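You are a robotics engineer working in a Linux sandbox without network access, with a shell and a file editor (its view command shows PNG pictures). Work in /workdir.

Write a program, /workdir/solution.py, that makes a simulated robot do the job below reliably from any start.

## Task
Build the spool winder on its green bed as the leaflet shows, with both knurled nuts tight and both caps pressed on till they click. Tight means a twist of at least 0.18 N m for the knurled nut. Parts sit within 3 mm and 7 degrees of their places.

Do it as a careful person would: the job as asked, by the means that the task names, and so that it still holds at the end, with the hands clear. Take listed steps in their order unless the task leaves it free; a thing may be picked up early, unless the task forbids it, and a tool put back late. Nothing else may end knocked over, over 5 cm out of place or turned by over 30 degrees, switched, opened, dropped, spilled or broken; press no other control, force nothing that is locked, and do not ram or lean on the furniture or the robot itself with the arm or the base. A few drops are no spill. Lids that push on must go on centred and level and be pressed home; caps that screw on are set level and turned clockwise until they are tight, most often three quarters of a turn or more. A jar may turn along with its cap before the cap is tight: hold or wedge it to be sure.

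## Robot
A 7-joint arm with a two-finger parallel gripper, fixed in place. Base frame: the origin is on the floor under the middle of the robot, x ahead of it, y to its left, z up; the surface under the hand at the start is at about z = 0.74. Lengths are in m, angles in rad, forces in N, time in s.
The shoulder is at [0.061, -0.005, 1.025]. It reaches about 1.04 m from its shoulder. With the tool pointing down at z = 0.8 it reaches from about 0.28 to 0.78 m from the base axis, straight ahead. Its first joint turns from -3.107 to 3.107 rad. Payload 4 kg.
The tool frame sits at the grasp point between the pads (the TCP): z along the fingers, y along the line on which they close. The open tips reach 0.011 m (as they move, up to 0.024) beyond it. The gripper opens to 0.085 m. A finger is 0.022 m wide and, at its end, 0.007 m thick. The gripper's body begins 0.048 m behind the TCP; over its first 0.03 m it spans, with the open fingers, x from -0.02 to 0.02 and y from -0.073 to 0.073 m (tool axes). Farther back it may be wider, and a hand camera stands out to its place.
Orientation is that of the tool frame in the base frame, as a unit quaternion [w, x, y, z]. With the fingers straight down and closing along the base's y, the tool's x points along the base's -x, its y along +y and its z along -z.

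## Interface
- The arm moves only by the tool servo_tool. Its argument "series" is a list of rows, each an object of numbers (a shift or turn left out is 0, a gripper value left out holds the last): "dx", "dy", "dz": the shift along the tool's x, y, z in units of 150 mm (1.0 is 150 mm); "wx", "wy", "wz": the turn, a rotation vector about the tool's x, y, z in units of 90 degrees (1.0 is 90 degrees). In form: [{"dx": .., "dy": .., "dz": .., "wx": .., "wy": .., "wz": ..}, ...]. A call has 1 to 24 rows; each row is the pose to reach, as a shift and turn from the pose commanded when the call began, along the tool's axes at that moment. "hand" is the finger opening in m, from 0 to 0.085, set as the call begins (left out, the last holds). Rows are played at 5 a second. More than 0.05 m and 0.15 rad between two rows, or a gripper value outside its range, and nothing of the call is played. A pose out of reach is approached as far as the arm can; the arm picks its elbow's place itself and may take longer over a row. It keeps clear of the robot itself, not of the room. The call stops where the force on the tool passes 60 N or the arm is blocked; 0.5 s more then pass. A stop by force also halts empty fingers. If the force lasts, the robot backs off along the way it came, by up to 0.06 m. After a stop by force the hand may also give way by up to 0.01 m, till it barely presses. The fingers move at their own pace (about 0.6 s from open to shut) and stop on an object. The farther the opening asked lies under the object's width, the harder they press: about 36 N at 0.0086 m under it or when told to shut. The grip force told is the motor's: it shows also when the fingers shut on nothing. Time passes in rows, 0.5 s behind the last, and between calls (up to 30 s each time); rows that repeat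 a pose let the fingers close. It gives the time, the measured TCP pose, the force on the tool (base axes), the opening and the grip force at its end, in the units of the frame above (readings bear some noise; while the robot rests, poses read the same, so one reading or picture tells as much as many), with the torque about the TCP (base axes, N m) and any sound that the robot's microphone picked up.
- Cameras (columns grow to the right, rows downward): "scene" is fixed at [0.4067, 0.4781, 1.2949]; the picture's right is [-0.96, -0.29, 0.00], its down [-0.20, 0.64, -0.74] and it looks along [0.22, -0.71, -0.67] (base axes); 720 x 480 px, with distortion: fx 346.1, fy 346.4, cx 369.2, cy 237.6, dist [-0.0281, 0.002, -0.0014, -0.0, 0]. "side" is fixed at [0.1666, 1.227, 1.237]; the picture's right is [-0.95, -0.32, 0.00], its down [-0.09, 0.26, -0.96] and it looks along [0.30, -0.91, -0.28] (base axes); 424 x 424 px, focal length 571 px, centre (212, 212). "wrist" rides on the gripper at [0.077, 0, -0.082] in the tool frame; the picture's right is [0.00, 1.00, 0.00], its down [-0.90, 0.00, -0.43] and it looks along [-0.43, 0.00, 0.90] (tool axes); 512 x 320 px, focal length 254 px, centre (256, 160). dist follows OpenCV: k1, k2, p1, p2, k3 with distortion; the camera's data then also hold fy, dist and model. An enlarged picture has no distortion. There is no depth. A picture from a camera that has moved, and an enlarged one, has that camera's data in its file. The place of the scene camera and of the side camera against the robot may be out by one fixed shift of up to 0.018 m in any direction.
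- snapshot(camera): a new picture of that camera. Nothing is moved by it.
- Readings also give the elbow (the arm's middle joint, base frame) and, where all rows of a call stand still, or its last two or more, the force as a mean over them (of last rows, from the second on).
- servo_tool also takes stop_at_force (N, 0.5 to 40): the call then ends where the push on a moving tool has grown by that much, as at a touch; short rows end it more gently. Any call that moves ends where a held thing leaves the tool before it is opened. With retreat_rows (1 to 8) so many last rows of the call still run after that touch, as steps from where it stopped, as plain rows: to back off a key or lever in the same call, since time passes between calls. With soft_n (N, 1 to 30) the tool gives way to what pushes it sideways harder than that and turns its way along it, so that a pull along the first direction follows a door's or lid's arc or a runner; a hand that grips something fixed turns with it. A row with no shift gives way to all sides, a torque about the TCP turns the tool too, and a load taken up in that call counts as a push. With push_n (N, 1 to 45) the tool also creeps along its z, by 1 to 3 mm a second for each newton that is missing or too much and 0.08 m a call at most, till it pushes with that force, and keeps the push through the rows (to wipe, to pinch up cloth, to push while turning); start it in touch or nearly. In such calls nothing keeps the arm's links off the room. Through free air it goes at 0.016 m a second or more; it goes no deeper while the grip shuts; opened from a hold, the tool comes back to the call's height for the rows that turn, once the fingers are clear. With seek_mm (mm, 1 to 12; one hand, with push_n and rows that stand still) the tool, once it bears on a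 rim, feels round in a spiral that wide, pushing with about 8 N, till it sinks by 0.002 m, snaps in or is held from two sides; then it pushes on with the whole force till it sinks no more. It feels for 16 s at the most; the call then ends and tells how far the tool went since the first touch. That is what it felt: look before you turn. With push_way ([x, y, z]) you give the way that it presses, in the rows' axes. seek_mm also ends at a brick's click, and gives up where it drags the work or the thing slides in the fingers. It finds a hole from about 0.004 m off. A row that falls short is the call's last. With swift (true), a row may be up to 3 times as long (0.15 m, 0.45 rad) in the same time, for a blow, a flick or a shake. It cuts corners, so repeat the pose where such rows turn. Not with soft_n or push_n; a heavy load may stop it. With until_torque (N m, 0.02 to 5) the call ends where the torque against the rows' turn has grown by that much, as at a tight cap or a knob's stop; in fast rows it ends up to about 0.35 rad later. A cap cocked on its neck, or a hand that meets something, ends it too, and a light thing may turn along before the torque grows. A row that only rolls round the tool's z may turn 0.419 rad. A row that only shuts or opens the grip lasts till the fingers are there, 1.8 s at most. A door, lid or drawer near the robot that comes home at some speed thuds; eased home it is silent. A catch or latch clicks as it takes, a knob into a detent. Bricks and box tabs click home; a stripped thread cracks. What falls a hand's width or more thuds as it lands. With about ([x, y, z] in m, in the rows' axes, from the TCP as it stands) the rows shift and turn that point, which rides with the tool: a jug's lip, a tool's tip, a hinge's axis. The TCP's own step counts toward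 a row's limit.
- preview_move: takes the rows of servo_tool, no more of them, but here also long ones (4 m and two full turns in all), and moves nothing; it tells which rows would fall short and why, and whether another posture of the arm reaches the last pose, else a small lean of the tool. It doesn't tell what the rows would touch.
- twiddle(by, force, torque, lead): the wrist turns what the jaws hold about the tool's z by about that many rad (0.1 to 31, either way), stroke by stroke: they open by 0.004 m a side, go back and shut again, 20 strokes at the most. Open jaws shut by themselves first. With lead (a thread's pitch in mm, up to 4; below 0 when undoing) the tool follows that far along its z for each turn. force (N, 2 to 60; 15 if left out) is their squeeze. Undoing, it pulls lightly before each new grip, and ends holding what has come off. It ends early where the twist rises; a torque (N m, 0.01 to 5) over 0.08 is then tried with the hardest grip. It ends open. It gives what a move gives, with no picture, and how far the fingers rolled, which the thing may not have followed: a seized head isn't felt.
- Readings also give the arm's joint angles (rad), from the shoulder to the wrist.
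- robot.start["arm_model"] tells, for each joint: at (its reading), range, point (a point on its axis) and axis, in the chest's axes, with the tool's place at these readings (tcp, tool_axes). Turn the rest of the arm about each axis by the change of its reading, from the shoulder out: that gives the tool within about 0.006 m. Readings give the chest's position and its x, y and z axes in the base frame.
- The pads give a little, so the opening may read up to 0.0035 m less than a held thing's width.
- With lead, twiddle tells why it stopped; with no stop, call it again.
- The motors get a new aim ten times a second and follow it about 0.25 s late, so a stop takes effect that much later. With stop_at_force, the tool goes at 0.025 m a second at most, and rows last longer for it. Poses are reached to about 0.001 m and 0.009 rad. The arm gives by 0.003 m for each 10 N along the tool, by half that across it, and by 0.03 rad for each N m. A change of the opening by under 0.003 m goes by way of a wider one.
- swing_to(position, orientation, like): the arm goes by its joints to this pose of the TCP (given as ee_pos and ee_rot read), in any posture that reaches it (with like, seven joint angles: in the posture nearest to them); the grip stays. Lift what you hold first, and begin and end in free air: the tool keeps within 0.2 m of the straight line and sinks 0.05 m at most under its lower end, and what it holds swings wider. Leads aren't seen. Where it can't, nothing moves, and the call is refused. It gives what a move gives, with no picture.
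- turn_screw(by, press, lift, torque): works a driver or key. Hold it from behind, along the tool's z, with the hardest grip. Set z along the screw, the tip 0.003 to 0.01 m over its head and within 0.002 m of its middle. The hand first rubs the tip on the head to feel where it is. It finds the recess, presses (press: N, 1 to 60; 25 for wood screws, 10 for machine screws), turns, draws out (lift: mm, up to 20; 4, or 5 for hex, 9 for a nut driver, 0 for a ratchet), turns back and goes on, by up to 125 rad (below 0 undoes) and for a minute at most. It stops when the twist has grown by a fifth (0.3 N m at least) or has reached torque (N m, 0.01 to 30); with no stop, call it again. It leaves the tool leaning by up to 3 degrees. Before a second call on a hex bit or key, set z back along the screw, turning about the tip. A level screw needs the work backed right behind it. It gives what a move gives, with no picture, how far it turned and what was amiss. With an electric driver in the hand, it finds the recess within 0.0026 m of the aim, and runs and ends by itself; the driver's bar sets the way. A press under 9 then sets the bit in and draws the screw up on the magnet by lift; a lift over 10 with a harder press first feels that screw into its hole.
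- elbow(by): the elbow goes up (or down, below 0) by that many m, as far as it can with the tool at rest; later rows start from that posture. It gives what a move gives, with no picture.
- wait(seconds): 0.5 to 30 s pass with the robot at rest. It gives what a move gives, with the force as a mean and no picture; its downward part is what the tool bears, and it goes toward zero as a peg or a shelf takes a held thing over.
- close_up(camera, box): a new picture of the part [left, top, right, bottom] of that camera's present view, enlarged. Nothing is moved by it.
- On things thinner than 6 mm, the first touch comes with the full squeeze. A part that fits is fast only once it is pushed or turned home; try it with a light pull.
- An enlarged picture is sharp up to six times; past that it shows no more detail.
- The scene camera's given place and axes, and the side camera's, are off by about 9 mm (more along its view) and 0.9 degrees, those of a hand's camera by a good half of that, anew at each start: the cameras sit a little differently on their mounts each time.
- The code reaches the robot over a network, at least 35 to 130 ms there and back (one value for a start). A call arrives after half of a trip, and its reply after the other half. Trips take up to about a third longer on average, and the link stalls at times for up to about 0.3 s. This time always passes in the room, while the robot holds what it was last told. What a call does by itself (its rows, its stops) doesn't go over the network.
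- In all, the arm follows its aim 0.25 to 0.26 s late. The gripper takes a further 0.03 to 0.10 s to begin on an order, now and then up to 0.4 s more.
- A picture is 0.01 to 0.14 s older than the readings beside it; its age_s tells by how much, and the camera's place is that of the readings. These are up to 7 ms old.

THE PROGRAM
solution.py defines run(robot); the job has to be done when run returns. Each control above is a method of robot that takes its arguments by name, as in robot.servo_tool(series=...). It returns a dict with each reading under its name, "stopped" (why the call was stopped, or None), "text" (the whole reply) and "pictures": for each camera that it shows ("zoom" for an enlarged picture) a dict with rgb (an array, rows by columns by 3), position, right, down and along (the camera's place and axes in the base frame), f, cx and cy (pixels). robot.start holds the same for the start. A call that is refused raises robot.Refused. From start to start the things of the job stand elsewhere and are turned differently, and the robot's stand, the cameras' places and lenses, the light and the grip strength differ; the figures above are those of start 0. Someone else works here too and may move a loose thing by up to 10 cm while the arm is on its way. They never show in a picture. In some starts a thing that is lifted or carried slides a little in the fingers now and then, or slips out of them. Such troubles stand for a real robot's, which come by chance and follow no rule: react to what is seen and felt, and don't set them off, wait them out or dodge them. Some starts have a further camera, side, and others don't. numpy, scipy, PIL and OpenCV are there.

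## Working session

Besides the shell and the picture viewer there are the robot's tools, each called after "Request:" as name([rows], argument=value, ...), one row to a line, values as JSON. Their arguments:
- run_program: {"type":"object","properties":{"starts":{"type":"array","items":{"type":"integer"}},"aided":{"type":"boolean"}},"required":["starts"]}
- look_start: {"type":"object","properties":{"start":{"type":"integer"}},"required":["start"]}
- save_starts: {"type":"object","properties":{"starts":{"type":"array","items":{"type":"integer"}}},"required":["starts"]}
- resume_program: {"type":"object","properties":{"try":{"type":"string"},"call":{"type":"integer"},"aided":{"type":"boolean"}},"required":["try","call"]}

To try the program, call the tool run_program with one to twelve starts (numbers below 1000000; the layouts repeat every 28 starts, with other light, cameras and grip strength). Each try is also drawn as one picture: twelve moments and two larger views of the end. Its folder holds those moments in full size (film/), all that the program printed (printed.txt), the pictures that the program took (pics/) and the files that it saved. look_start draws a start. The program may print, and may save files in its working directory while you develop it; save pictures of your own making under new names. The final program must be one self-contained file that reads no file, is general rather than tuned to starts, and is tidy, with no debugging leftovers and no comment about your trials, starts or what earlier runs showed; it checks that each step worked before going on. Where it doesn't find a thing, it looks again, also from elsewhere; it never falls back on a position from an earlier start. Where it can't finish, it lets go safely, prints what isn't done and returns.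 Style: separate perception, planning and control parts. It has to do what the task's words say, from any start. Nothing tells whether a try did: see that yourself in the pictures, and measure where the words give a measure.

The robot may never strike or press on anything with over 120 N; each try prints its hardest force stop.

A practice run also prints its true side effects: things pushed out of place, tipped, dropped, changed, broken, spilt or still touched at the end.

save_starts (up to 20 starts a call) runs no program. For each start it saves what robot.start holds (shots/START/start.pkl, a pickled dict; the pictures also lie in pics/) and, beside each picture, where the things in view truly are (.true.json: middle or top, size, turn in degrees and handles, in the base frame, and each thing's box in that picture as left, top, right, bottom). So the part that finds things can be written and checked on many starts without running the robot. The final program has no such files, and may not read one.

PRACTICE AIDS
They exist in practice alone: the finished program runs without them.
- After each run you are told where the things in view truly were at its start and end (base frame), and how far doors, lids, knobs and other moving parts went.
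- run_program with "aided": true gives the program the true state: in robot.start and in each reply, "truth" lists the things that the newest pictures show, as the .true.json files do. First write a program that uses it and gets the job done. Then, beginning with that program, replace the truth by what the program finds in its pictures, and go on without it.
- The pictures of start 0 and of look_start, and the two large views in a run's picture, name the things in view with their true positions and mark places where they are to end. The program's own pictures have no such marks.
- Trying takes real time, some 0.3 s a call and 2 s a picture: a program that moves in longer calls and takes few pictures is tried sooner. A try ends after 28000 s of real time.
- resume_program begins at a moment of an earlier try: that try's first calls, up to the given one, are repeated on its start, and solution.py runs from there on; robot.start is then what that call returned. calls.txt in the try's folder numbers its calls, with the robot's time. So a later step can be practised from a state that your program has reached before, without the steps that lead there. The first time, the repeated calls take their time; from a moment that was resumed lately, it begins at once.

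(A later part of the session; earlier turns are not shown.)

```bash
cd /workdir; cat src/30_view.py src/32_fitting.py src/33_fallen.py
```

```text
# ---------------------------------------------------------------------------
# Perception: pictures and fitting shapes to their edges
# ---------------------------------------------------------------------------

class View:
    """One picture of the hand camera.

    `mount` corrects the camera's given place and `tint` is the table's colour in this light.
    """

    EDGE_FLOOR = 4.0

    def __init__(self, picture, mount, tool=None, opening=None, tint=None):
        axes = np.stack([picture["right"], picture["down"], picture["along"]], 1)
        self.given = Pose(picture["position"], Rotation.from_matrix(axes).as_matrix())
        self.camera = self.given @ mount
        self.tool, self.opening, self.tint = tool, opening, tint
        self.f = picture["f"]
        self.centre = np.array([picture["cx"], picture["cy"]]) - 0.5
        self.rgb = np.asarray(picture["rgb"])
        self.size = np.array(self.rgb.shape[1::-1])
        self.smooth = cv2.GaussianBlur(self.rgb.astype(np.float32), (0, 0), 0.9)

    def pixels(self, local):
        return local[..., :2] / np.maximum(local[..., 2:], 1e-3) * self.f + self.centre

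    def project(self, points):
        return self.pixels(self.camera.inverse()(points))

    def on_plane(self, pixels, z):
        flat = (np.asarray(pixels, float) - self.centre) / self.f
        rays = np.concatenate([flat, np.ones_like(flat[..., :1])], -1) @ self.camera.R.T
        return self.camera.p + rays * (z - self.camera.p[2]) / np.minimum(rays[..., 2:], -1e-3)

    def inside(self, pixels, border=2):
        return ((pixels > border) & (pixels < self.size - 1 - border)).all(-1)

    def sample(self, pixels, image=None):
        pixels = pixels.astype(np.float32)
        return cv2.remap(self.smooth if image is None else image, pixels[..., 0], pixels[..., 1],
                         cv2.INTER_LINEAR, borderMode=cv2.BORDER_REPLICATE)

    def pixel_size(self, point):
        return self.camera.inverse()(point)[2] / self.f

    @cached_property
    def colour(self):
        logs = np.log(self.smooth + 10)
        return np.stack([logs[..., 0] - logs[..., 1], logs[..., 2] - logs[..., 1], logs.mean(2)], 2)

    @cached_property
    def paint(self):
        """The likeliest paint of each pixel; glare counts as white."""
        paint = np.argmin([np.log1p((((self.colour - self.tint - mean) / spread) ** 2).sum(2) / 8) * 5.5
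                           + np.log(spread).sum() for mean, spread in np.float32(list(PAINTS.values()))], 0)
        return np.where(self.smooth.min(2) > 235, list(PAINTS).index("white"), paint)

    def shows(self, paints):
        return np.isin(self.paint, [list(PAINTS).index(name) for name in paints]) & self.clear

    def cover(self, bodies, grow=0):
        """The pixels behind those convex bodies, each given by its corners, and within `grow` of them."""
        mask = np.zeros(self.size[::-1], np.uint8)
        for corners in bodies:
            fill_hull(mask, self.project(corners))
        return widened(mask, grow)

    @cached_property
    def clear(self):
        """The pixels that the fingers leave free."""
        return ~self.cover([self.tool(box_surface(*box, 1.0)) for box in finger_boxes(self.opening)], self.f / 50)

    def behind_fingers(self, points):
        """Which points the pads or the fingers' links hide."""
        if self.tool is None:
            return np.zeros(len(points), bool)
        to_tool = self.tool.inverse()
        start, eye = to_tool(points), to_tool(self.camera.p)
        hidden = np.zeros(len(points), bool)
        for low, high in finger_boxes(self.opening):
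            with np.errstate(divide="ignore", invalid="ignore"):
                a, b = (low - 0.6 * MM - start) / (eye - start), (high + 0.6 * MM - start) / (eye - start)
            hidden |= np.maximum(np.minimum(a, b).max(1), 0) < np.minimum(np.maximum(a, b).min(1), 1)
        return hidden

    def outline(self, shape, placed, hide=None):
        """The visible edge points of a shape placed in the camera's frame, their pixels and normals."""
        points, tangents = shape.contour(placed.inverse().p)
        pixels = self.pixels(placed(points))
        run = self.pixels(placed(points + 0.1 * MM * tangents)) - pixels
        world = (self.camera @ placed)(points)
        keep = self.inside(pixels) & ~self.behind_fingers(world)
        if hide is not None:
            keep &= ~hide(world, self.camera.p)
        return points[keep], pixels[keep], unit(run[keep])[:, ::-1] * [1, -1]

    def edges(self, pixels, normals, reach):
        """Offset along each normal of the best edge within `reach` pixels, and its strength."""
        steps = np.arange(-np.ceil(reach) - 1.5, np.ceil(reach) + 1.6, 0.5)
        profile = self.sample(pixels[:, None] + steps[None, :, None] * normals[:, None])
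        slope = np.linalg.norm(profile[:, 3:] - profile[:, :-3], axis=2) / 1.5
        places = (steps[3:] + steps[:-3]) / 2
        before, here, after = slope[:, :-2], slope[:, 1:-1], slope[:, 2:]
        peak = (here >= before) & (here > after)
        merit = np.where(peak, np.sqrt(here) * np.exp(-0.5 * (places[1:-1] / reach) ** 2), 0)
        best, rows = merit.argmax(1), np.arange(len(pixels))
        a, b, c = before[rows, best], here[rows, best], after[rows, best]
        offset = places[1:-1][best] + 0.25 * (a - c) / np.minimum(a - 2 * b + c, -1e-6)
        found = peak[rows, best]
        return np.where(found, offset, 0), np.where(found, b, 0)

    def best_shift(self, pixels, normals, reach):
        """The shift of an outline, up to `reach` pixels, that lies best on edges, and its merit."""
        stride = max(1.0, reach / 16)
        if getattr(self, "_stride", None) != stride:
            soft = cv2.GaussianBlur(self.smooth, (0, 0), 0.6 * stride)
            gx, gy = (cv2.Sobel(soft, cv2.CV_32F, *order) * (stride / 8) for order in ((1, 0), (0, 1)))
            self._stride = stride
            self._tensor = np.stack([(gx * gx).sum(2), (gx * gy).sum(2), (gy * gy).sum(2)], 2)
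        skip = max(1, len(pixels) // 160)
        pixels, normals = pixels[::skip], normals[::skip]
        steps = np.arange(-reach, reach + 0.1, stride)
        shifts = np.stack(np.meshgrid(steps, steps), -1).reshape(-1, 2)
        spots = pixels[:, None] + shifts[None]
        tensor = self.sample(spots, self._tensor)
        mix = np.stack([normals[:, 0] ** 2, 2 * normals[:, 0] * normals[:, 1], normals[:, 1] ** 2], 1)
        across = np.maximum(np.einsum("nsk,nk->ns", tensor, mix), 0)
        aligned = across / (tensor[..., 0] + tensor[..., 2] + 1e-3)
        merit = (np.sqrt(across) / (np.sqrt(across) + 12) * aligned * self.inside(spots)).mean(0)
        return shifts[merit.argmax()], float(merit.max())


def fill_hull(mask, pixels):
    hull = cv2.convexHull(np.clip(pixels, -1e4, 1e4).astype(np.float32))
    cv2.fillConvexPoly(mask, np.round(hull * 16).astype(np.int32), 1, cv2.LINE_8, 4)


def widened(mask, pixels):
    return cv2.distanceTransform((mask == 0).astype(np.uint8), cv2.DIST_L2, 3) <= pixels


def fit_edges(shape, views, place, start, spread, reaches, hide=None):
    """Refine the parameters of place(x, view), the shape's pose in a view's camera frame.

    `spread` is how far each parameter may be off. Returns the parameters and the share
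    of the outline that lies on an edge.
    """
    x, spread, share = np.array(start, float), np.array(spread, float), 0.0
    for reach in reaches:
        rows, gaps, strengths = [], [], []
        for view in views:
            points, pixels, normals = view.outline(shape, place(x, view), hide)
            if len(points) < 8:
                continue
            offset, strength = view.edges(pixels, normals, reach)
            moved = [view.pixels(place(x + step, view)(points)) - pixels for step in np.diag(spread) * 1e-3]
            rows.append(np.stack([(m * normals).sum(1) * 1e3 for m in moved], 1))
            gaps.append(offset)
            strengths.append(strength)
        if not rows:
            return x, 0.0
        jacobian, gap, strength = np.concatenate(rows), np.concatenate(gaps), np.concatenate(strengths)
        trust = np.clip(strength / (3 * View.EDGE_FLOOR), 0, 1) ** 2
        step, weight = np.zeros(len(x)), trust
        for scale in (reach, reach / 2, max(0.8, reach / 4)):
            weight = trust / (1 + ((gap - jacobian @ step) / scale) ** 2) ** 2 / 4
            step = np.linalg.solve((jacobian.T * weight) @ jacobian + np.eye(len(x)),
                                   (jacobian.T * weight) @ gap - (x - start) / spread)
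        x = x + step * spread
        share = float(np.mean((np.abs(gap - jacobian @ step) < 2.0) & (strength > View.EDGE_FLOOR)))
    return x, share


def resting(pose):
    """A placement for fit_edges: the shift in x and y of a shape from that pose, and its turn about the vertical."""
    return lambda x, view: view.camera.inverse() @ pose.nudged([x[0], x[1], 0, 0, 0, x[2]])


def fit_resting(shape, view, pose, spread, reaches, hide=None):
    """Shift and turn a shape on its support till it lies on edges; its pose and the share of it that was seen."""
    x, share = fit_edges(shape, [view], resting(pose), np.zeros(3), [spread, spread, 0.1], reaches, hide)
    return pose.nudged([x[0], x[1], 0, 0, 0, x[2]]), share


def slide_to_edges(shape, view, pose, reach, hide=None):
    """Shift a shape sideways, by up to `reach`, to where its outline best lies on edges."""
    placed = view.camera.inverse() @ pose
    points, pixels, normals = view.outline(shape, placed, hide)
    if len(points) < 12:
        return pose, 0.0
    middle = pose(points).mean(0)
    shift, merit = view.best_shift(pixels, normals, reach * view.f / np.linalg.norm(middle - view.camera.p))
    return pose.shifted(view.on_plane(view.project(middle) + shift, middle[2]) - middle), merit


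def fit_standing(kind, view, guess, reach, yaw_doubt=np.pi, hide=None):
    """The pose of a part near `guess`, at the same height and lean, and the share of its outline that was seen."""
    period = 2 * np.pi / (kind.teeth or kind.symmetry or 1)
    stride = min(period / 6, 0.003 / kind.shape.radius)
    span = min(yaw_doubt, period / 2) if kind.symmetry else 0
    turns = np.arange(-np.floor(span / stride), np.floor(span / stride) + 0.5) * stride
    tries = [slide_to_edges(kind.shape, view, guess.turned(angle), reach, hide) for angle in turns]
    pose, share = max((fit_resting(kind.shape, view, pose, 0.003, (8, 5, 3, 2.5), hide)
                       for pose, _ in sorted(tries, key=lambda t: -t[1])[:2]), key=lambda fit: fit[1])
    if kind.detail and yaw_doubt > period / 4:
        pose = yaw_by_detail(kind, view, pose)
    return pose, share


def yaw_by_detail(kind, view, pose):
    """Turn an upright part to where its telling detail best lies on edges; a gear turns by whole teeth."""
    turns = np.arange(0, 2 * np.pi / kind.symmetry - 1e-6, 2 * np.pi / (kind.teeth or 72))
    merits = np.array([slide_to_edges(kind.detail, view, pose.turned(angle), 0.6 * MM)[1] for angle in turns])
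    pose = pose.turned(turns[merits.argmax()]) if merits.max() > 1.05 * merits[0] else pose
    return pose if kind.teeth else Pose(pose.p, fit_resting(kind.detail, view, pose, 0.001, (4, 3, 2))[0].R)


def fit_seated(kind, view, seat, hide=None):
    """The pose of a part that is on its pin but may stand higher than `seat`, and the share that was seen."""
    def pose(x):
        return seat.nudged([*x[:3], 0, 0, x[3]])

    fits = [fit_edges(kind.shape, [view], lambda x, _: view.camera.inverse() @ pose(x), [0, 0, height, 0],
                      [0.0004, 0.0004, 0.003, 0.05], (8, 5, 3, 2.5), hide) for height in (0, 4 * MM, 9 * MM)]
    x, share = max(fits, key=lambda fit: fit[1])
    return (yaw_by_detail(kind, view, pose(x)) if kind.detail else pose(x)), share


def fit_held(kind, view, held):
    """The pose of a part in the fingers (tool frame), which may have slid or swung from `held`."""
    pivot = np.array([0, 0, tip_reach(view.opening) - 0.006])
    to_camera = view.camera.inverse() @ view.tool

    def pose(x):
        swing = Pose(pivot + x[:3], turn([x[3], x[4], 0])) @ Pose(-pivot)
        return swing @ held @ Pose(R=about_z(x[5]))

    spreads = [0.003, 0.0005, 0.003, 0.01, 0.1, 0.05]
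    x, share = fit_edges(kind.shape, [view], lambda x, _: to_camera @ pose(x), np.zeros(6), spreads,
                         (12, 8, 5, 3, 2.5))
    return pose(x), share


def calibrate(views, bed):
    """The camera's true seat on the hand, and the bed's pose, from pictures of the bed."""
    def mount(x):
        return Pose(x[:3], turn(x[3:6]))

    def bed_pose(x):
        return bed.nudged(np.r_[x[6:9], 0, 0, x[9]])

    def place(x, view):
        return (view.given @ mount(x)).inverse() @ bed_pose(x)

    spread = np.array([0.004] * 3 + [0.008] * 3 + [0.01, 0.01, 0.0005, 0.03])
    sightings = []
    for view in views:
        points, pixels, normals = view.outline(BED, place(np.zeros(10), view))
        shift, _ = view.best_shift(pixels, normals, 0.06 * view.f)
        sightings.append((view, points.mean(0), view.pixels(place(np.zeros(10), view)(points.mean(0))) + shift))

    def misses(scaled):
        x = scaled * spread
        return np.r_[np.concatenate([(v.pixels(place(x, v)(point)) - seen) / 3 for v, point, seen in sightings]), scaled]

    x = least_squares(misses, np.zeros(10), loss="soft_l1").x * spread
    x, _ = fit_edges(BED, views, place, x, spread, (12, 8, 5))
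    x[8] = 0.0
    x, share = fit_edges(BED_MARKS, views, place, x, spread, (5, 4, 3, 2, 2))
    return mount(x), bed_pose(x), share


# ---------------------------------------------------------------------------
# Perception: parts that have fallen and may lie anyhow
# ---------------------------------------------------------------------------

class Silhouette:
    """A coarse map of a picture's votes: above 0 where it shows a part's paint, below where the part would show."""

    SPAN = 36                    # cells across the part

    def __init__(self, view, votes, shape, spot):
        self.view, self.scale = view, view.pixel_size(spot) * self.SPAN / shape.size
        self.votes = cv2.resize(votes, None, fx=self.scale, fy=self.scale, interpolation=cv2.INTER_AREA)

    def stencil(self, bodies):
        mask = np.zeros(self.votes.shape, np.uint8)
        for corners in bodies:
            fill_hull(mask, (self.view.project(corners) + 0.5) * self.scale - 0.5)
        return mask

    def score(self, bodies):
        return float((self.stencil(bodies) * self.votes).sum())

    def sight_line(self, bodies, middle):
        """The direction in which `middle` lies if the bodies are shifted to gather the most votes."""
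        mask, reach = self.stencil(bodies), self.SPAN // 3
        left, top, width, height = cv2.boundingRect(mask)
        pixel = self.view.project(middle)
        if width:
            window = np.pad(self.votes, reach)[top:top + height + 2 * reach, left:left + width + 2 * reach]
            scores = cv2.matchTemplate(window, np.float32(mask[top:top + height, left:left + width]), cv2.TM_CCORR)
            pixel = pixel + (np.array(cv2.minMaxLoc(scores)[3]) - reach) / self.scale
        return unit(self.view.on_plane(pixel, middle[2]) - self.view.camera.p)


def meeting_point(eyes, directions):
    across = [np.eye(3) - np.outer(direction, direction) for direction in directions]
    return np.linalg.lstsq(np.concatenate(across), np.concatenate([a @ eye for a, eye in zip(across, eyes)]))[0]


def attitudes(kind):
    """Rotations that spread evenly over all the ways in which a part can lie."""
    heights = np.linspace(1, 0 if kind.reversible else -1, 80 if kind.reversible else 160)
    spins = np.radians(np.arange(0, 360, 18)) if kind.symmetry == 1 else [0.0]
    return [about_z(2.4 * k) @ turn([0, np.arccos(height), 0]) @ about_z(spin)
            for k, height in enumerate(heights) for spin in spins]


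def climb(merit, pose, shape):
    """Shift and turn a pose in ever smaller steps while its merit grows."""
    best = merit(pose)
    for size in (0.08, 0.08, 0.04, 0.04, 0.02, 0.02):
        for step in np.diag([shape.size] * 3 + [2.0] * 3) * size:
            for twist in (step, -step):
                tried = pose.leaned(twist[3:], pose(shape.middle)).shifted(twist[:3])
                value = merit(tried)
                if value > best:
                    best, pose = value, tried
                    break
    return best, pose


def fit_freely(shape, views, pose, reaches, hide):
    """Refine a pose in all six ways on the edges in several views; also the share of them that was seen."""
    def moved(x):
        return pose.leaned(x[3:], pose(shape.middle)).shifted(x[:3])

    x, share = fit_edges(shape, views, lambda x, view: view.camera.inverse() @ moved(x), np.zeros(6),
                         [0.003] * 3 + [0.1] * 3, reaches, hide)
    return moved(x), share


def fit_fallen(kind, views, votes, spot, hide):
    """The pose of a part that lies anyhow near a spot, and a score from 0 to 1 for how well the views bear it out."""
    shape = kind.shape
    maps = [Silhouette(view, vote, shape, spot) for view, vote in zip(views, votes)]
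    painted = np.concatenate([solid.corners for solid in kind.painted])

    def bodies(pose):
        return [pose(solid.corners) for solid in kind.painted]

    def merit(pose):
        sunk = max(0.0, TABLE - pose(shape.hull)[:, 2].min() - 0.05 * shape.size) / shape.size
        return sum(silhouette.score(bodies(pose)) for silhouette in maps) - 2000 * sunk

    def aligned(axes):
        pose = Pose(spot - axes @ (painted.min(0) + painted.max(0)) / 2, axes)
        lines = [silhouette.sight_line(bodies(pose), spot) for silhouette in maps]
        return pose.shifted(meeting_point([view.camera.p for view in views], lines) - spot)

    guesses = sorted(map(aligned, attitudes(kind)), key=merit, reverse=True)[:14]
    distinct = []
    for value, pose in sorted((climb(merit, guess, shape) for guess in guesses), key=lambda peak: -peak[0]):
        axes = slice(0, 3) if kind.symmetry == 1 else 2
        if all(np.abs(pose.R[:, axes] - other.R[:, axes]).max() > 0.3 for other in distinct):
            distinct.append(pose)

    def score(fit):
        return fit[1] * merit(fit[0]) / max(1, sum(silhouette.stencil(bodies(fit[0])).sum() for silhouette in maps))

    pose, share = max((fit_freely(shape, views, pose, (10, 6, 4), hide) for pose in distinct[:3]), key=score)
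    spins = np.arange(4) / 4 * 2 * np.pi / (kind.teeth or kind.symmetry) if kind.symmetry > 1 else [0.0]
    fit = max((fit_freely(shape, views, pose @ Pose(R=about_z(spin)), (5, 3, 2.5), hide) for spin in spins), key=score)
    return settled(kind, fit[0]), score(fit)


def settled(kind, pose):
    """A fitted pose, made exact where the part plainly stands upright or on the table."""
    middle = pose(kind.shape.middle)
    if kind.reversible and pose.R[:, 2] @ [-0.3, 0, 1] < 0:
        pose = pose.leaned(np.pi * pose.R[:, 0], middle)
    if pose.lean < 0.07:
        pose = Pose(pose.p, about_z(pose.yaw))
    height = pose(kind.shape.hull)[:, 2].min() - TABLE
    return pose.shifted(-height * UP) if height < 2.5 * MM else pose
```

```bash
cd /workdir; cat src/34_finding.py; cat dev/devtools.py dev/plan_all.py dev/drop_run.py dev/ed.py dev/exp.sh
```

```text
# ---------------------------------------------------------------------------
# Perception: finding things by their paint
# ---------------------------------------------------------------------------

@dataclass(eq=False)
class Part:
    kind: Kind
    pose: Pose
    score: float = 0.0

    @property
    def hull(self):
        return self.pose(self.kind.shape.hull)

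    @property
    def middle(self):
        return self.pose(self.kind.shape.middle)

    @property
    def upright(self):
        return self.pose.lean < 0.01

    @property
    def painted(self):
        return [self.pose(solid.corners) for solid in self.kind.painted]

    def paint_share(self, view):
        """How much of the part's place in a picture shows its paint."""
        body = view.cover(self.painted) & view.clear
        return view.shows(self.kind.paints)[body].sum() / max(1, body.sum())


def commonest_colour(view):
    colours = view.colour[view.clear]
    counts, *edges = np.histogram2d(colours[:, 0], colours[:, 1], 60, [(-0.3, 0.3)] * 2)
    peak = np.unravel_index(ndimage.gaussian_filter(counts, 1).argmax(), counts.shape)
    hue = [edge[k] + 0.005 for edge, k in zip(edges, peak)]
    return np.median(colours[np.linalg.norm(colours[:, :2] - hue, axis=1) < 0.025], 0)


def blobs(mask, least):
    """The pixels (column, row) of each connected patch that has at least so many."""
    count, labels, stats, _ = cv2.connectedComponentsWithStats(mask.astype(np.uint8))
    return [np.argwhere(labels == k)[:, ::-1] for k in range(1, count) if stats[k, cv2.CC_STAT_AREA] >= least]


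def find_green(view):
    """The middle of the largest green patch, and the bed's pose if that patch is all of it."""
    patches = blobs(ndimage.binary_opening(view.shows(["green"]), iterations=2), 1000)
    if not patches:
        return None, None
    points = view.on_plane(max(patches, key=len), TABLE + BED_TOP * MM)[:, :2]
    (x, y), sides, degrees = cv2.minAreaRect(points.astype(np.float32))
    middle, yaw = np.array([x, y, TABLE]), np.radians(degrees + 90 * (sides[1] > sides[0]))
    if np.abs(np.sort(sides)[::-1] - np.ptp(PLATE.outline, axis=0)).max() > 0.015:
        return middle, None
    poses = [Pose(middle, about_z(angle)) @ Pose(-BED_MIDDLE) for angle in (yaw, yaw + np.pi)]
    return middle, max(poses, key=lambda pose: slide_to_edges(BED_PINS, view, pose, 0.008)[1])


def match_paint(view, kind, pose, reach, visible):
    """Shift a part by up to `reach` to where it best covers its paint; the score is their overlap."""
    middle = Part(kind, pose).middle
    scale = view.pixel_size(middle)
    bodies = Part(kind, pose).painted
    body = view.cover(bodies)
    if not view.inside(view.project(np.concatenate(bodies)), -0.004 / scale).all() or body.sum() < 20:
        return Part(kind, pose)
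    band, span = int(0.005 / scale) + 1, int(reach / scale) + 1
    left, top, width, height = cv2.boundingRect(body.astype(np.uint8))

    def window(mask, border):
        padded = np.pad(mask, border)
        return padded[top:top + height + 2 * border, left:left + width + 2 * border].astype(np.float32)

    def overlap(mask, stencil):
        return cv2.matchTemplate(window(mask, band + span), stencil, cv2.TM_CCORR)

    body = window(body, band)
    rim = (widened(body, band) & ~widened(body, 1)).astype(np.float32)
    painted = view.shows(kind.paints) & visible
    score = overlap(painted, body) / (np.maximum(overlap(visible, body), 0.85 * body.sum()) + overlap(painted, rim))
    ground = overlap(view.shows(["table"]) & visible, rim) / (overlap(visible, rim) + 1)
    score *= np.clip(ground / 0.4, 0, 1)
    row, column = np.unravel_index(score.argmax(), score.shape)
    seen = view.on_plane(view.project(middle) + [column - span, row - span], middle[2])
    return Part(kind, pose.shifted(seen - middle), float(score.max()))


def sight_parts(view, kinds, visible):
    """Where the visible pixels suggest upright parts of those kinds, the likeliest first."""
    sightings = []
    for kind in kinds:
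        foot, shape = TABLE + kind.rest * MM, kind.shape
        height = foot + kind.painted[0 if kind.symmetry == 1 else -1].top / 2
        for patch in blobs(view.shows(kind.paints[:1]) & visible, 20):
            points = view.on_plane(patch, height)
            centre, spread = points.mean(0), np.ptp(points[:, :2], axis=0).max()
            if not 0.7 * shape.radius < spread < 2.5 * shape.radius + shape.height:
                continue
            yaws = [0.0]
            if kind.symmetry == 1:
                axis = np.linalg.eigh(np.cov(points[:, :2].T))[1][:, 1]
                yaws = np.arctan2(axis[1], axis[0]) + np.add.outer([0, np.pi], [-0.1, 0, 0.1]).ravel()
            guesses = [Pose([*centre[:2], foot], about_z(yaw)) @ Pose([*-kind.painted[0].at, 0]) for yaw in yaws]
            sightings.append(max((match_paint(view, kind, guess, spread / 3, visible) for guess in guesses),
                                 key=lambda part: part.score))
    return sorted(sightings, key=lambda part: -part.score)


def identify(view, spot, visible):
    """The part that an enlarged picture shows at that spot, judged by paint and edges, or None."""
    parts = []
    for part in sight_parts(view, KINDS, visible):
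        if part.score > 0.4 and np.linalg.norm(level(part.middle - spot)) < 0.02:
            kind = part.kind
            ends = (0, np.pi) if kind.symmetry == 1 else (0,)
            pose, share = max((fit_standing(kind, view, part.pose.turned(end, part.middle), 0.004,
                                            0.15 if kind.symmetry == 1 else np.pi) for end in ends),
                              key=lambda fit: fit[1])
            parts.append(Part(kind, pose, part.score * share))
            dev_note(kind.name, '%.2f %.2f' % (part.score, share))  # DEV
    return max((part for part in parts if part.score > 0.35), key=lambda part: part.score, default=None)


# ---------------------------------------------------------------------------
# Perception: the scene
# ---------------------------------------------------------------------------

class Surroundings:
    """How high all that is no part of the kit stands. What no picture has shown to be free counts as solid."""

    CELL = np.array([0.005, 0.005, 0.01])
    LEVELS = 50
    LEAFLET_SLOPE, LEAFLET_HALF_WIDTH = 1.38, 0.28

    def __init__(self, middle):
        self.corner = middle - [0.3, 0.6, 0]
        self.height = np.full((150, 240), self.LEVELS)
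        self.spots = self.corner + np.stack([*np.indices(self.height.shape), 0 * self.height], 2) * self.CELL
        self.behind_bed = np.abs(self.spots[0, :, 1] - middle[1]) < self.LEAFLET_HALF_WIDTH
        self.field = None

    def carve(self, view):
        """Free the space along every ray that ends on the bare table."""
        bare = np.zeros(view.size, bool)
        for patch in blobs(ndimage.binary_opening(view.shows(["table"])), 600):
            bare[tuple(patch.T)] = True
        for step in range(self.LEVELS):
            cells = np.argwhere(self.height > step)
            pixels = view.project(self.spots[tuple(cells.T)] + step * self.CELL * UP)
            inside = view.inside(pixels)
            self.height[tuple(cells[inside][bare[tuple(np.round(pixels[inside]).astype(int).T)]].T)] = step
        self.field = None

    def exempt(self, bodies):
        """Free the ground under things whose shapes are known."""
        mask = np.zeros(self.height.shape, np.uint8)
        for corners in bodies:
            cells = np.round((corners - self.corner) / self.CELL)[:, 1::-1].astype(np.int32)
            cv2.fillConvexPoly(mask, cv2.convexHull(cells), 1)
        self.height[widened(mask, 1.5)] = 0
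        self.field = None

    def is_bare(self, points):
        return not ndimage.map_coordinates(self.height, ((points - self.corner) / self.CELL).T[:2], order=0,
                                           cval=self.LEVELS).any()

    def relief(self):
        """The heights without specks. Nothing tall stands between the robot and bare table; the leaflet leans back."""
        height = ndimage.grey_opening(self.height, 2)
        bare, rows = height == 0, np.arange(len(height))[:, None]
        height = np.where(rows < bare.argmax(0), np.minimum(height, self.LEVELS // 3), height)
        run = rows - (rows * bare).max(0)
        ramp = np.ceil(run * self.LEAFLET_SLOPE * self.CELL[0] / self.CELL[2]).astype(int) + 1
        return np.where((run > 0) & self.behind_bed, np.minimum(height, ramp), height)

    def distance(self, points):
        if self.field is None:
            height = self.relief()[..., None]
            free = (np.arange(self.LEVELS) > height) | (height == 0)
            self.field = ndimage.distance_transform_edt(free, self.CELL).astype(np.float32)
        return ndimage.map_coordinates(self.field, ((points - self.corner) / self.CELL).T, order=1, mode="nearest")


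class Scene:
    """What is known of the table: the bed, the parts on it and off it, and the surroundings."""

    def __init__(self, bed):
        self.bed, self.middle = bed, bed(BED_MIDDLE)
        self.loose, self.built, self.stands = [], [], {}
        self.surroundings = Surroundings(self.middle)
        self.surroundings.exempt(BED.bodies(bed))

    def things(self, *without):
        """The shape and pose of each known thing but those parts."""
        parts = [(part.kind.shape, part.pose) for part in self.loose + self.built if part not in without]
        return [(BED, self.bed), *self.stands.items(), *parts]

    def lacks(self, kind):
        return sum(part.kind is kind for part in self.loose + self.built) < sum(seat.kind is kind for seat in LEAFLET)

    def add(self, part):
        self.loose.insert(0, part)
        self.surroundings.exempt(part.kind.shape.bodies(part.pose))
        if part.upright and part.kind.stand and part.kind.stand not in self.stands:
            self.stands[part.kind.stand] = pose = part.pose.shifted(-part.kind.rest * MM * UP)
            self.surroundings.exempt(part.kind.stand.bodies(pose))

    def unexplained(self, view):
        """The pixels that neither the fingers nor known things take up."""
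        bodies = [body for shape, pose in self.things() if shape not in self.stands for body in shape.bodies(pose)]
        return view.clear & ~view.cover(bodies, 2)

    def forget_missing(self, view):
        """Drop the loose parts in whose place the picture shows bare table."""
        bare = view.shows(["table"])
        for part in list(self.loose):
            if view.inside(view.project(part.hull)).all() and bare[view.cover(part.painted)].mean() > 0.75:
                self.loose.remove(part)

    def votes(self, view, kind):
        """For each pixel, how much it speaks for (1) or against (-1) an unknown part of that kind being there."""
        parts = self.loose + self.built
        alike = view.cover([body for part in parts if set(part.kind.paints) & set(kind.paints)
                            for body in part.painted], 3)
        screened = view.cover(BED_PINS.bodies(self.bed) + [body for part in parts for body in part.painted])
        return np.select([alike | ~view.clear, view.shows(kind.paints), screened], [0, 1, -0.3], -1).astype(np.float32)

    def stray_patches(self, view, kind):
        """The middles (pixels) of patches of a kind's paint that no known part accounts for and that fit its size."""
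        middles = []
        for patch in blobs(ndimage.binary_closing(view.shows(kind.paints[:1]) & (self.votes(view, kind) > 0)), 12):
            spot = view.on_plane(patch.mean(0), TABLE + 0.02)
            areas = [view.cover(Part(kind, Pose(spot, turn([lean, 0, 0]))).painted).sum() for lean in (0, np.pi / 2)]
            if 0.2 * min(areas) < len(patch) < 3 * max(areas) and view.inside(patch, 0).mean() > 0.98:
                middles.append(patch.mean(0))
        return middles

    def hider(self, *without):
        """A test for which points the known things hide from an eye."""
        def hide(points, eye):
            rays = points[:, None] + unit(eye - points)[:, None] * np.arange(2, 110, 2.5)[:, None] * MM
            low, high = rays.min((0, 1)), rays.max((0, 1))
            hidden = np.zeros(len(points), bool)
            for shape, pose in self.things(*without):
                if np.linalg.norm(level(np.clip(pose.p, low, high) - pose.p)) < shape.radius:
                    hidden |= shape.contains(pose.inverse()(rays)).any(1)
            return hidden

        return hide


import pickle, time
LOG=[]; VERBOSE=[False]; CLOCK=[0.0]; NCALL=[0]; TRUTH={}
np.set_printoptions(precision=2,suppress=True,linewidth=200)
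def dev(*a):
    with open('log.txt','a') as f: print('[%d #%d]'%(CLOCK[0],NCALL[0]),*a,file=f)
def dev_reply(r):
    CLOCK[0]=r['clock']
    known=('clock','ee_pos','ee_rot','ft_force','moment','grip_width','grip_force','joint angles','elbow:','joints allow','chest ','hardest press','stops so far')
    if not VERBOSE[0] and 'went since' not in r['text']: known+=('mean force',)
    extra=[l for l in r['text'].split('\n') if not l.startswith(known)]
    if extra: dev('   >>',' | '.join(extra).replace('the force on the tool changed by as much as was asked; the commanded pose now lies on the row\'s line, as far along as the tool got','touch'),r['ft_force'],r['grip_width'])
def dev_view(tag,view,shape=None,pose=None,**kw):
    im=np.ascontiguousarray(view.rgb[...,::-1]).copy()
    if shape is not None:
        for p in view.outline(shape,view.camera.inverse()@pose)[1]: cv2.circle(im,(int(p[0]*16),int(p[1]*16)),10,(0,255,0),-1,cv2.LINE_AA,4)
    cv2.putText(im,'#%d %s'%(NCALL[0],tag),(4,16),0,0.55,(0,0,255),1,cv2.LINE_AA)
    cv2.imwrite('v%04d.jpg'%NCALL[0],im,[cv2.IMWRITE_JPEG_QUALITY,85])
    pickle.dump(dict(tag=tag,n=NCALL[0],cam=(view.camera.p,view.camera.R),given=(view.given.p,view.given.R),tool=(view.tool.p,view.tool.R),opening=view.opening,pose=None if pose is None else (pose.p,pose.R),**kw),open('v%04d.pkl'%NCALL[0],'wb'))
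def dev_pose(p): return '%s rot %s'%(p.p*1e3,np.degrees(rotvec(p.R)))
class Counting:
    def __init__(s,r): s.r=r; s.start=r.start; s.Refused=r.Refused
    def __getattr__(s,n):
        f=getattr(s.r,n)
        def call(**k):
            out=f(**k); NCALL[0]+=1
            for t in out.get('truth',[]) or []: TRUTH.setdefault(t['name'],[]).append(t)
            return out
        return call
def _names(): 
    g=globals(); out={}
    for k,v in g.items():
        if k[0].isupper() and (isinstance(v,type) and v.__module__==g['__name__'] or isinstance(v,(Kind,Shape))): out[id(v)]=k
    for i,s in enumerate(LEAFLET): out[id(s)]='LEAFLET[%d]'%i
    return out
def dev_save(job): dev_pickle('ck_%04d.pkl'%NCALL[0],(job,NCALL[0]))
def dev_pickle(path,obj):
    names=_names()
    class P(pickle.Pickler):
        def persistent_id(s,o):
            if isinstance(o,Counting): return 'ROBOT'
            if type(o).__name__=='S': return 'None'
            return names.get(id(o))
    with open(path,'wb') as f: P(f).dump(obj)
def dev_unpickle(path,robot=None):
    class U(pickle.Unpickler):
        def persistent_load(s,k): return robot if k=='ROBOT' else eval(k,globals())
    return U(open(path,'rb')).load()
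def dev_load(robot):
    if robot.start['clock']<1: return None
    job,NCALL[0]=dev_unpickle('/workdir/dev/resume.pkl',robot)
    job.arm.note(robot.start)
    return job
NOTES=[]
def dev_note(*a): NOTES.append(' '.join(a))
def dev_true(kind,p):
    ts=[t for t in TRUTH.get(kind.name,[])[-2 if kind in (NUT,SPACER) else -1:]]
    if not ts: return None
    return min(ts,key=lambda t:np.linalg.norm(np.array(t['centre'][:2])-p[:2]))
def dev_err(kind,pose):
    m=Part(kind,pose).middle; t=dev_true(kind,m)
    if t is None: return ''
    per=360/(kind.symmetry or 1)
    return 'err%s y%.0f t%.0f'%(np.round((m-t['centre'])*1e3).astype(int),wrap(np.degrees(pose.yaw)-t['yaw'],per) if kind.symmetry else 0,t['tilt'])
def dev_identified(view,hint,part):
    dev('id',hint.kind.name,'%.2f'%hint.score,hint.middle[:2],NOTES,'->',part and part.kind.name,dev_err(part.kind,part.pose) if part else ''); NOTES.clear()
    dev_view('id '+(part.kind.name if part else 'none'),view,part and part.kind.shape,part and part.pose,f=view.f,tint=view.tint,spot=hint.middle)
def dev_measured(tag,view,part,pose,share,paint=0):
    dev(' ',tag,part.kind.name,'d',(pose.p-part.pose.p)*1e3,'%.1f'%np.degrees(wrap(pose.yaw-part.pose.yaw)),'s%.2f p%.2f'%(share,paint),dev_err(part.kind,pose))
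    dev_view(tag,view,part.kind.shape,pose,f=view.f,tint=view.tint,kind=part.kind.name)
def dev_compare(scene):
    dev('FOUND',len(scene.loose),'lacks',[k.name for k in KINDS if scene.lacks(k)])
    h=scene.surroundings.relief(); im=cv2.applyColorMap((np.sqrt(h/50)*255).astype(np.uint8),cv2.COLORMAP_JET)
    im=cv2.resize(im,None,fx=3,fy=3,interpolation=cv2.INTER_NEAREST)
    for shape,pose in scene.things():
        for b in shape.bodies(pose): cv2.polylines(im,[cv2.convexHull((((b-scene.surroundings.corner)/0.005)[:,1::-1]*3+1).astype(np.int32))],True,(255,255,255))
    cv2.imwrite('map.png',im[::-1,::-1])
def dev_held(arm,view,seen,share,slide,change):
    h=arm.hold
    dev('  held',h.kind.name,'d',slide*1e3,np.degrees(rotvec(change.R)),'s%.2f'%share,dev_err(h.kind,arm.load),arm.opening)
    dev_view('held',view,h.kind.shape,arm.tool@seen,f=view.f,tint=view.tint,kind=h.kind.name,truth=dev_true(h.kind,arm.load.p))
def dev_studied(arm,part,views,votes,spot,scene):
    dev('STUDY',part.kind.name,'score %.2f'%part.score,np.round(part.middle*1e3),'lean %.0f'%np.degrees(part.pose.lean),dev_err(part.kind,part.pose))
    ims=[]
    for v,w in zip(views,votes):
        im=np.ascontiguousarray(v.rgb[...,::-1]).copy()
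        for p in v.outline(part.kind.shape,v.camera.inverse()@part.pose,scene.hider())[1]: cv2.circle(im,(int(p[0]*16),int(p[1]*16)),10,(0,255,0),-1,cv2.LINE_AA,4)
        ims.append(im)
    cv2.imwrite('study%04d.jpg'%NCALL[0],np.hstack(ims))
    dev_pickle('study%04d.pkl'%NCALL[0],dict(kind=part.kind,views=[dict(pic=dict(right=v.given.R[:,0],down=v.given.R[:,1],along=v.given.R[:,2],position=v.given.p,f=v.f,cx=v.centre[0]+.5,cy=v.centre[1]+.5,rgb=v.rgb),mount=arm.mount,tool=v.tool,opening=v.opening,tint=v.tint) for v in views],spot=spot,things=(scene.bed,scene.loose,scene.built,scene.stands),pose=part.pose,truth=dev_true(part.kind,part.middle)))
def dev_end(handler):
    if 'truth' not in handler.arm.robot.start: return
    r=handler.arm.robot.snapshot(camera='wrist'); bed=handler.scene.bed
    for t in r['truth']:
        if any(t['name']==k.name for k in KINDS): dev('END',t['name'],np.round(bed.inverse()(t['centre'])*1e3),'yaw %.0f'%wrap(t['yaw']-np.degrees(bed.yaw),360),'tilt',t['tilt'])
import os, json
HOOK=json.load(open('/workdir/dev/hook.json')) if os.path.exists('/workdir/dev/hook.json') else {}
DROPPED=set(); _travel=Arm.travel
def _dropping(arm,space,goal):
    h=arm.hold
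    if h is not None and h.kind.name in HOOK.get('drop',{}) and h.kind.name not in DROPPED:
        DROPPED.add(h.kind.name); rng=np.random.default_rng(int(arm.tool.p[0]*1e6)); path=space.route(arm.balls,arm.aim,goal)
        poses=[]; last=arm.aim
        for g in path:
            n=arm.reach.steps(last,g,0.02,0.09); poses+=arm.reach.between(last,g,np.arange(1,n+1)/n); last=g
        lo,hi=HOOK['drop'][h.kind.name]; k=max(1,min(len(poses)-1,int(rng.uniform(lo,hi)*len(poses))))
        arm.play(poses[:k]); dev('DROP',h.kind.name,arm.load.p); arm.play((poses[k:]+[last]*3)[:5],hand=min(0.085,arm.opening+0.012)); arm.play(poses[k+5:]+[last]*4,hand=0.0); arm.check_grip()
    return _travel(arm,space,goal)
if HOOK.get('drop'): Arm.travel=_dropping
def dev_truth(arm,kind):
    if 'truth' not in arm.robot.start: return
    r=arm.robot.snapshot(camera='scene'); dev('  truth',[(t['centre'],t['yaw'],t['tilt']) for t in r['truth'] if t['name']==kind.name],'tool',arm.tool.p)
exec(open('/workdir/dev/data.py').read())
import collections
class Sur:
    def __init__(s,g): s.g=g
    def distance(s,P):
        g=s.g; return np.minimum(P[:,1]-(g[1]-0.132), np.where(abs(P[:,1]-g[1]-0.285)<0.23,((g[0]+0.075-P[:,0])*0.81+(P[:,2]-0.74)*0.586),1))
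    def is_bare(s,P): return s.distance(P).min()>0
    def exempt(s,b): pass
def scene_of(P):
    g=[p for k,p in P if k is GUIDE]
    if not g: return None
    g=g[0].p; sc=Scene(Pose([g[0]-0.1605,g[1]+0.340,0.74],about_z(-np.pi/2))); sc.surroundings=Sur(g)
    for k,p in P: sc.add(Part(k,p))
    return sc
def handle(reach,sc,seat,part,cur,out,talk=False):
    place=place_of(seat,sc); name=seat.kind.name
    for it in range(4):
        pl=place if part.upright or part.kind.stand else None
        gr=plan_grasp(Space(reach,sc,part),part,pl)
        if gr is None: out.append(name+' NOGRASP'); sc.loose.remove(part); return None,cur
        if Space(reach,sc).route(hand_balls(40),cur,gr.hover) is None: out.append(name+' NOROUTE1')
        sc.loose.remove(part); sp=Space(reach,sc); h=gr.hold; balls=np.r_[hand_balls(round(h.grip.width)),h.balls]
        goal=plan_release(sp,h,pl)[1]
        off=h.pose(np.array([h.grip.x,0,np.mean(h.grip.span)])*MM)[0]*1e3
        if talk or np.abs(gr.sway).max()>0 or h.grip is not seat.kind.grips[0] or h.tilt>30 or (abs(off)>3 and h.tilt<1): out.append('%s sway%.0f g%d t%.0f o%.0f'%('' if talk else name,np.degrees(np.linalg.norm(gr.sway)),seat.kind.grips.index(h.grip),h.tilt,off))
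        if goal is not None:
            cur=goal.shifted((place.rise+0.005)*UP)@h.pose.inverse()
            if sp.route(balls,gr.tool.shifted(0.022*UP),cur) is None: out.append(name+' NOROUTE2')
            return goal,goal.shifted(0.07*UP)@h.pose.inverse()
        pk=plan_parking(sp,h); out.append(('park ' if pk is None or pk.lean<0.1 else 'lay ')+('' if talk else name)+('' if pk else ' NOPARK'))
        if pk is None: return None,cur
        if sp.route(balls,gr.tool.shifted(0.022*UP),pk.shifted(0.03*UP)@h.pose.inverse()) is None: out.append('NOROUTE3')
        cur=pk.shifted(0.08*UP)@h.pose.inverse(); part=Part(seat.kind,pk); sc.loose.insert(0,part)
    out.append(name+' ENDLESS'); sc.loose.remove(part); return None,cur
if __name__=='__main__' and 'plan_all' in sys.argv[0]:
  for n,(name,v,P) in enumerate(start_views()):
    if len(sys.argv)>1 and str(n) not in sys.argv[1:]: continue
    st=pickle.load(open(f'/workdir/shots/{n}/start.pkl','rb')); reach=Reach(st)
    sc=scene_of(P)
    if sc is None or len(P)<15: print(n,'incomplete',len(P))
    if sc is None: continue
    out=[]; t0=time.time(); cur=Pose(sc.middle+[0,0,0.3],tool_axes(np.pi))
    for seat in LEAFLET:
        part=next((p for p in sc.loose if p.kind is seat.kind),None); place=place_of(seat,sc); goal=None
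        if part is not None: goal,cur=handle(reach,sc,seat,part,cur,out)
        sc.built.append(Part(seat.kind,goal or place.poses[0]))
    print(n,'%.0fs'%(time.time()-t0),out,flush=True)
def run(robot):
    import traceback
    robot = Counting(robot)
    handler = dev_load(robot)
    if handler is None:
        arm = Arm(robot); scout = Scout(arm); scout.find_bed(); scout.survey(); dev_compare(scout.scene)
        handler = Handler(arm, scout)
    Step.MOST_MOVES=HOOK.get('moves',14); fails=0
    for i,seat in list(enumerate(LEAFLET))[HOOK.get('first',len(handler.scene.built)):HOOK.get('last',15)]:
        if i in HOOK.get('skip',[]): continue
        dev_save(handler); dev('=====', seat.kind.name); t0=time.process_time()
        try:
            Step(handler, seat).carry_out()
        except Exception as e:
            dev('FAILED',seat.kind.name,traceback.format_exc()[-700:] if not isinstance(e,Trouble) else e); fails+=1
            if fails>2 or not isinstance(e,Trouble): break
            try: handler.clear()
            except Trouble: break
        dev('cpu %.0f'%(time.process_time()-t0))
    withdraw(handler); dev_end(handler)
def sub(f,a,b,n=1):
    f='/workdir/src/'+f if '/' not in f else f
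    s=open(f).read(); assert a in s,(f,a); open(f,'w').write(s.replace(a,b,n))
def between(f,a,b,new):
    f='/workdir/src/'+f; s=open(f).read(); i=s.index(a); j=s.index(b,i) if b else len(s); open(f,'w').write(s[:i]+new+s[j:])
#!/bin/bash
# append an experimental run() (stdin) to the built solution
cd /workdir; dev/build.sh; cat >> solution.py
```

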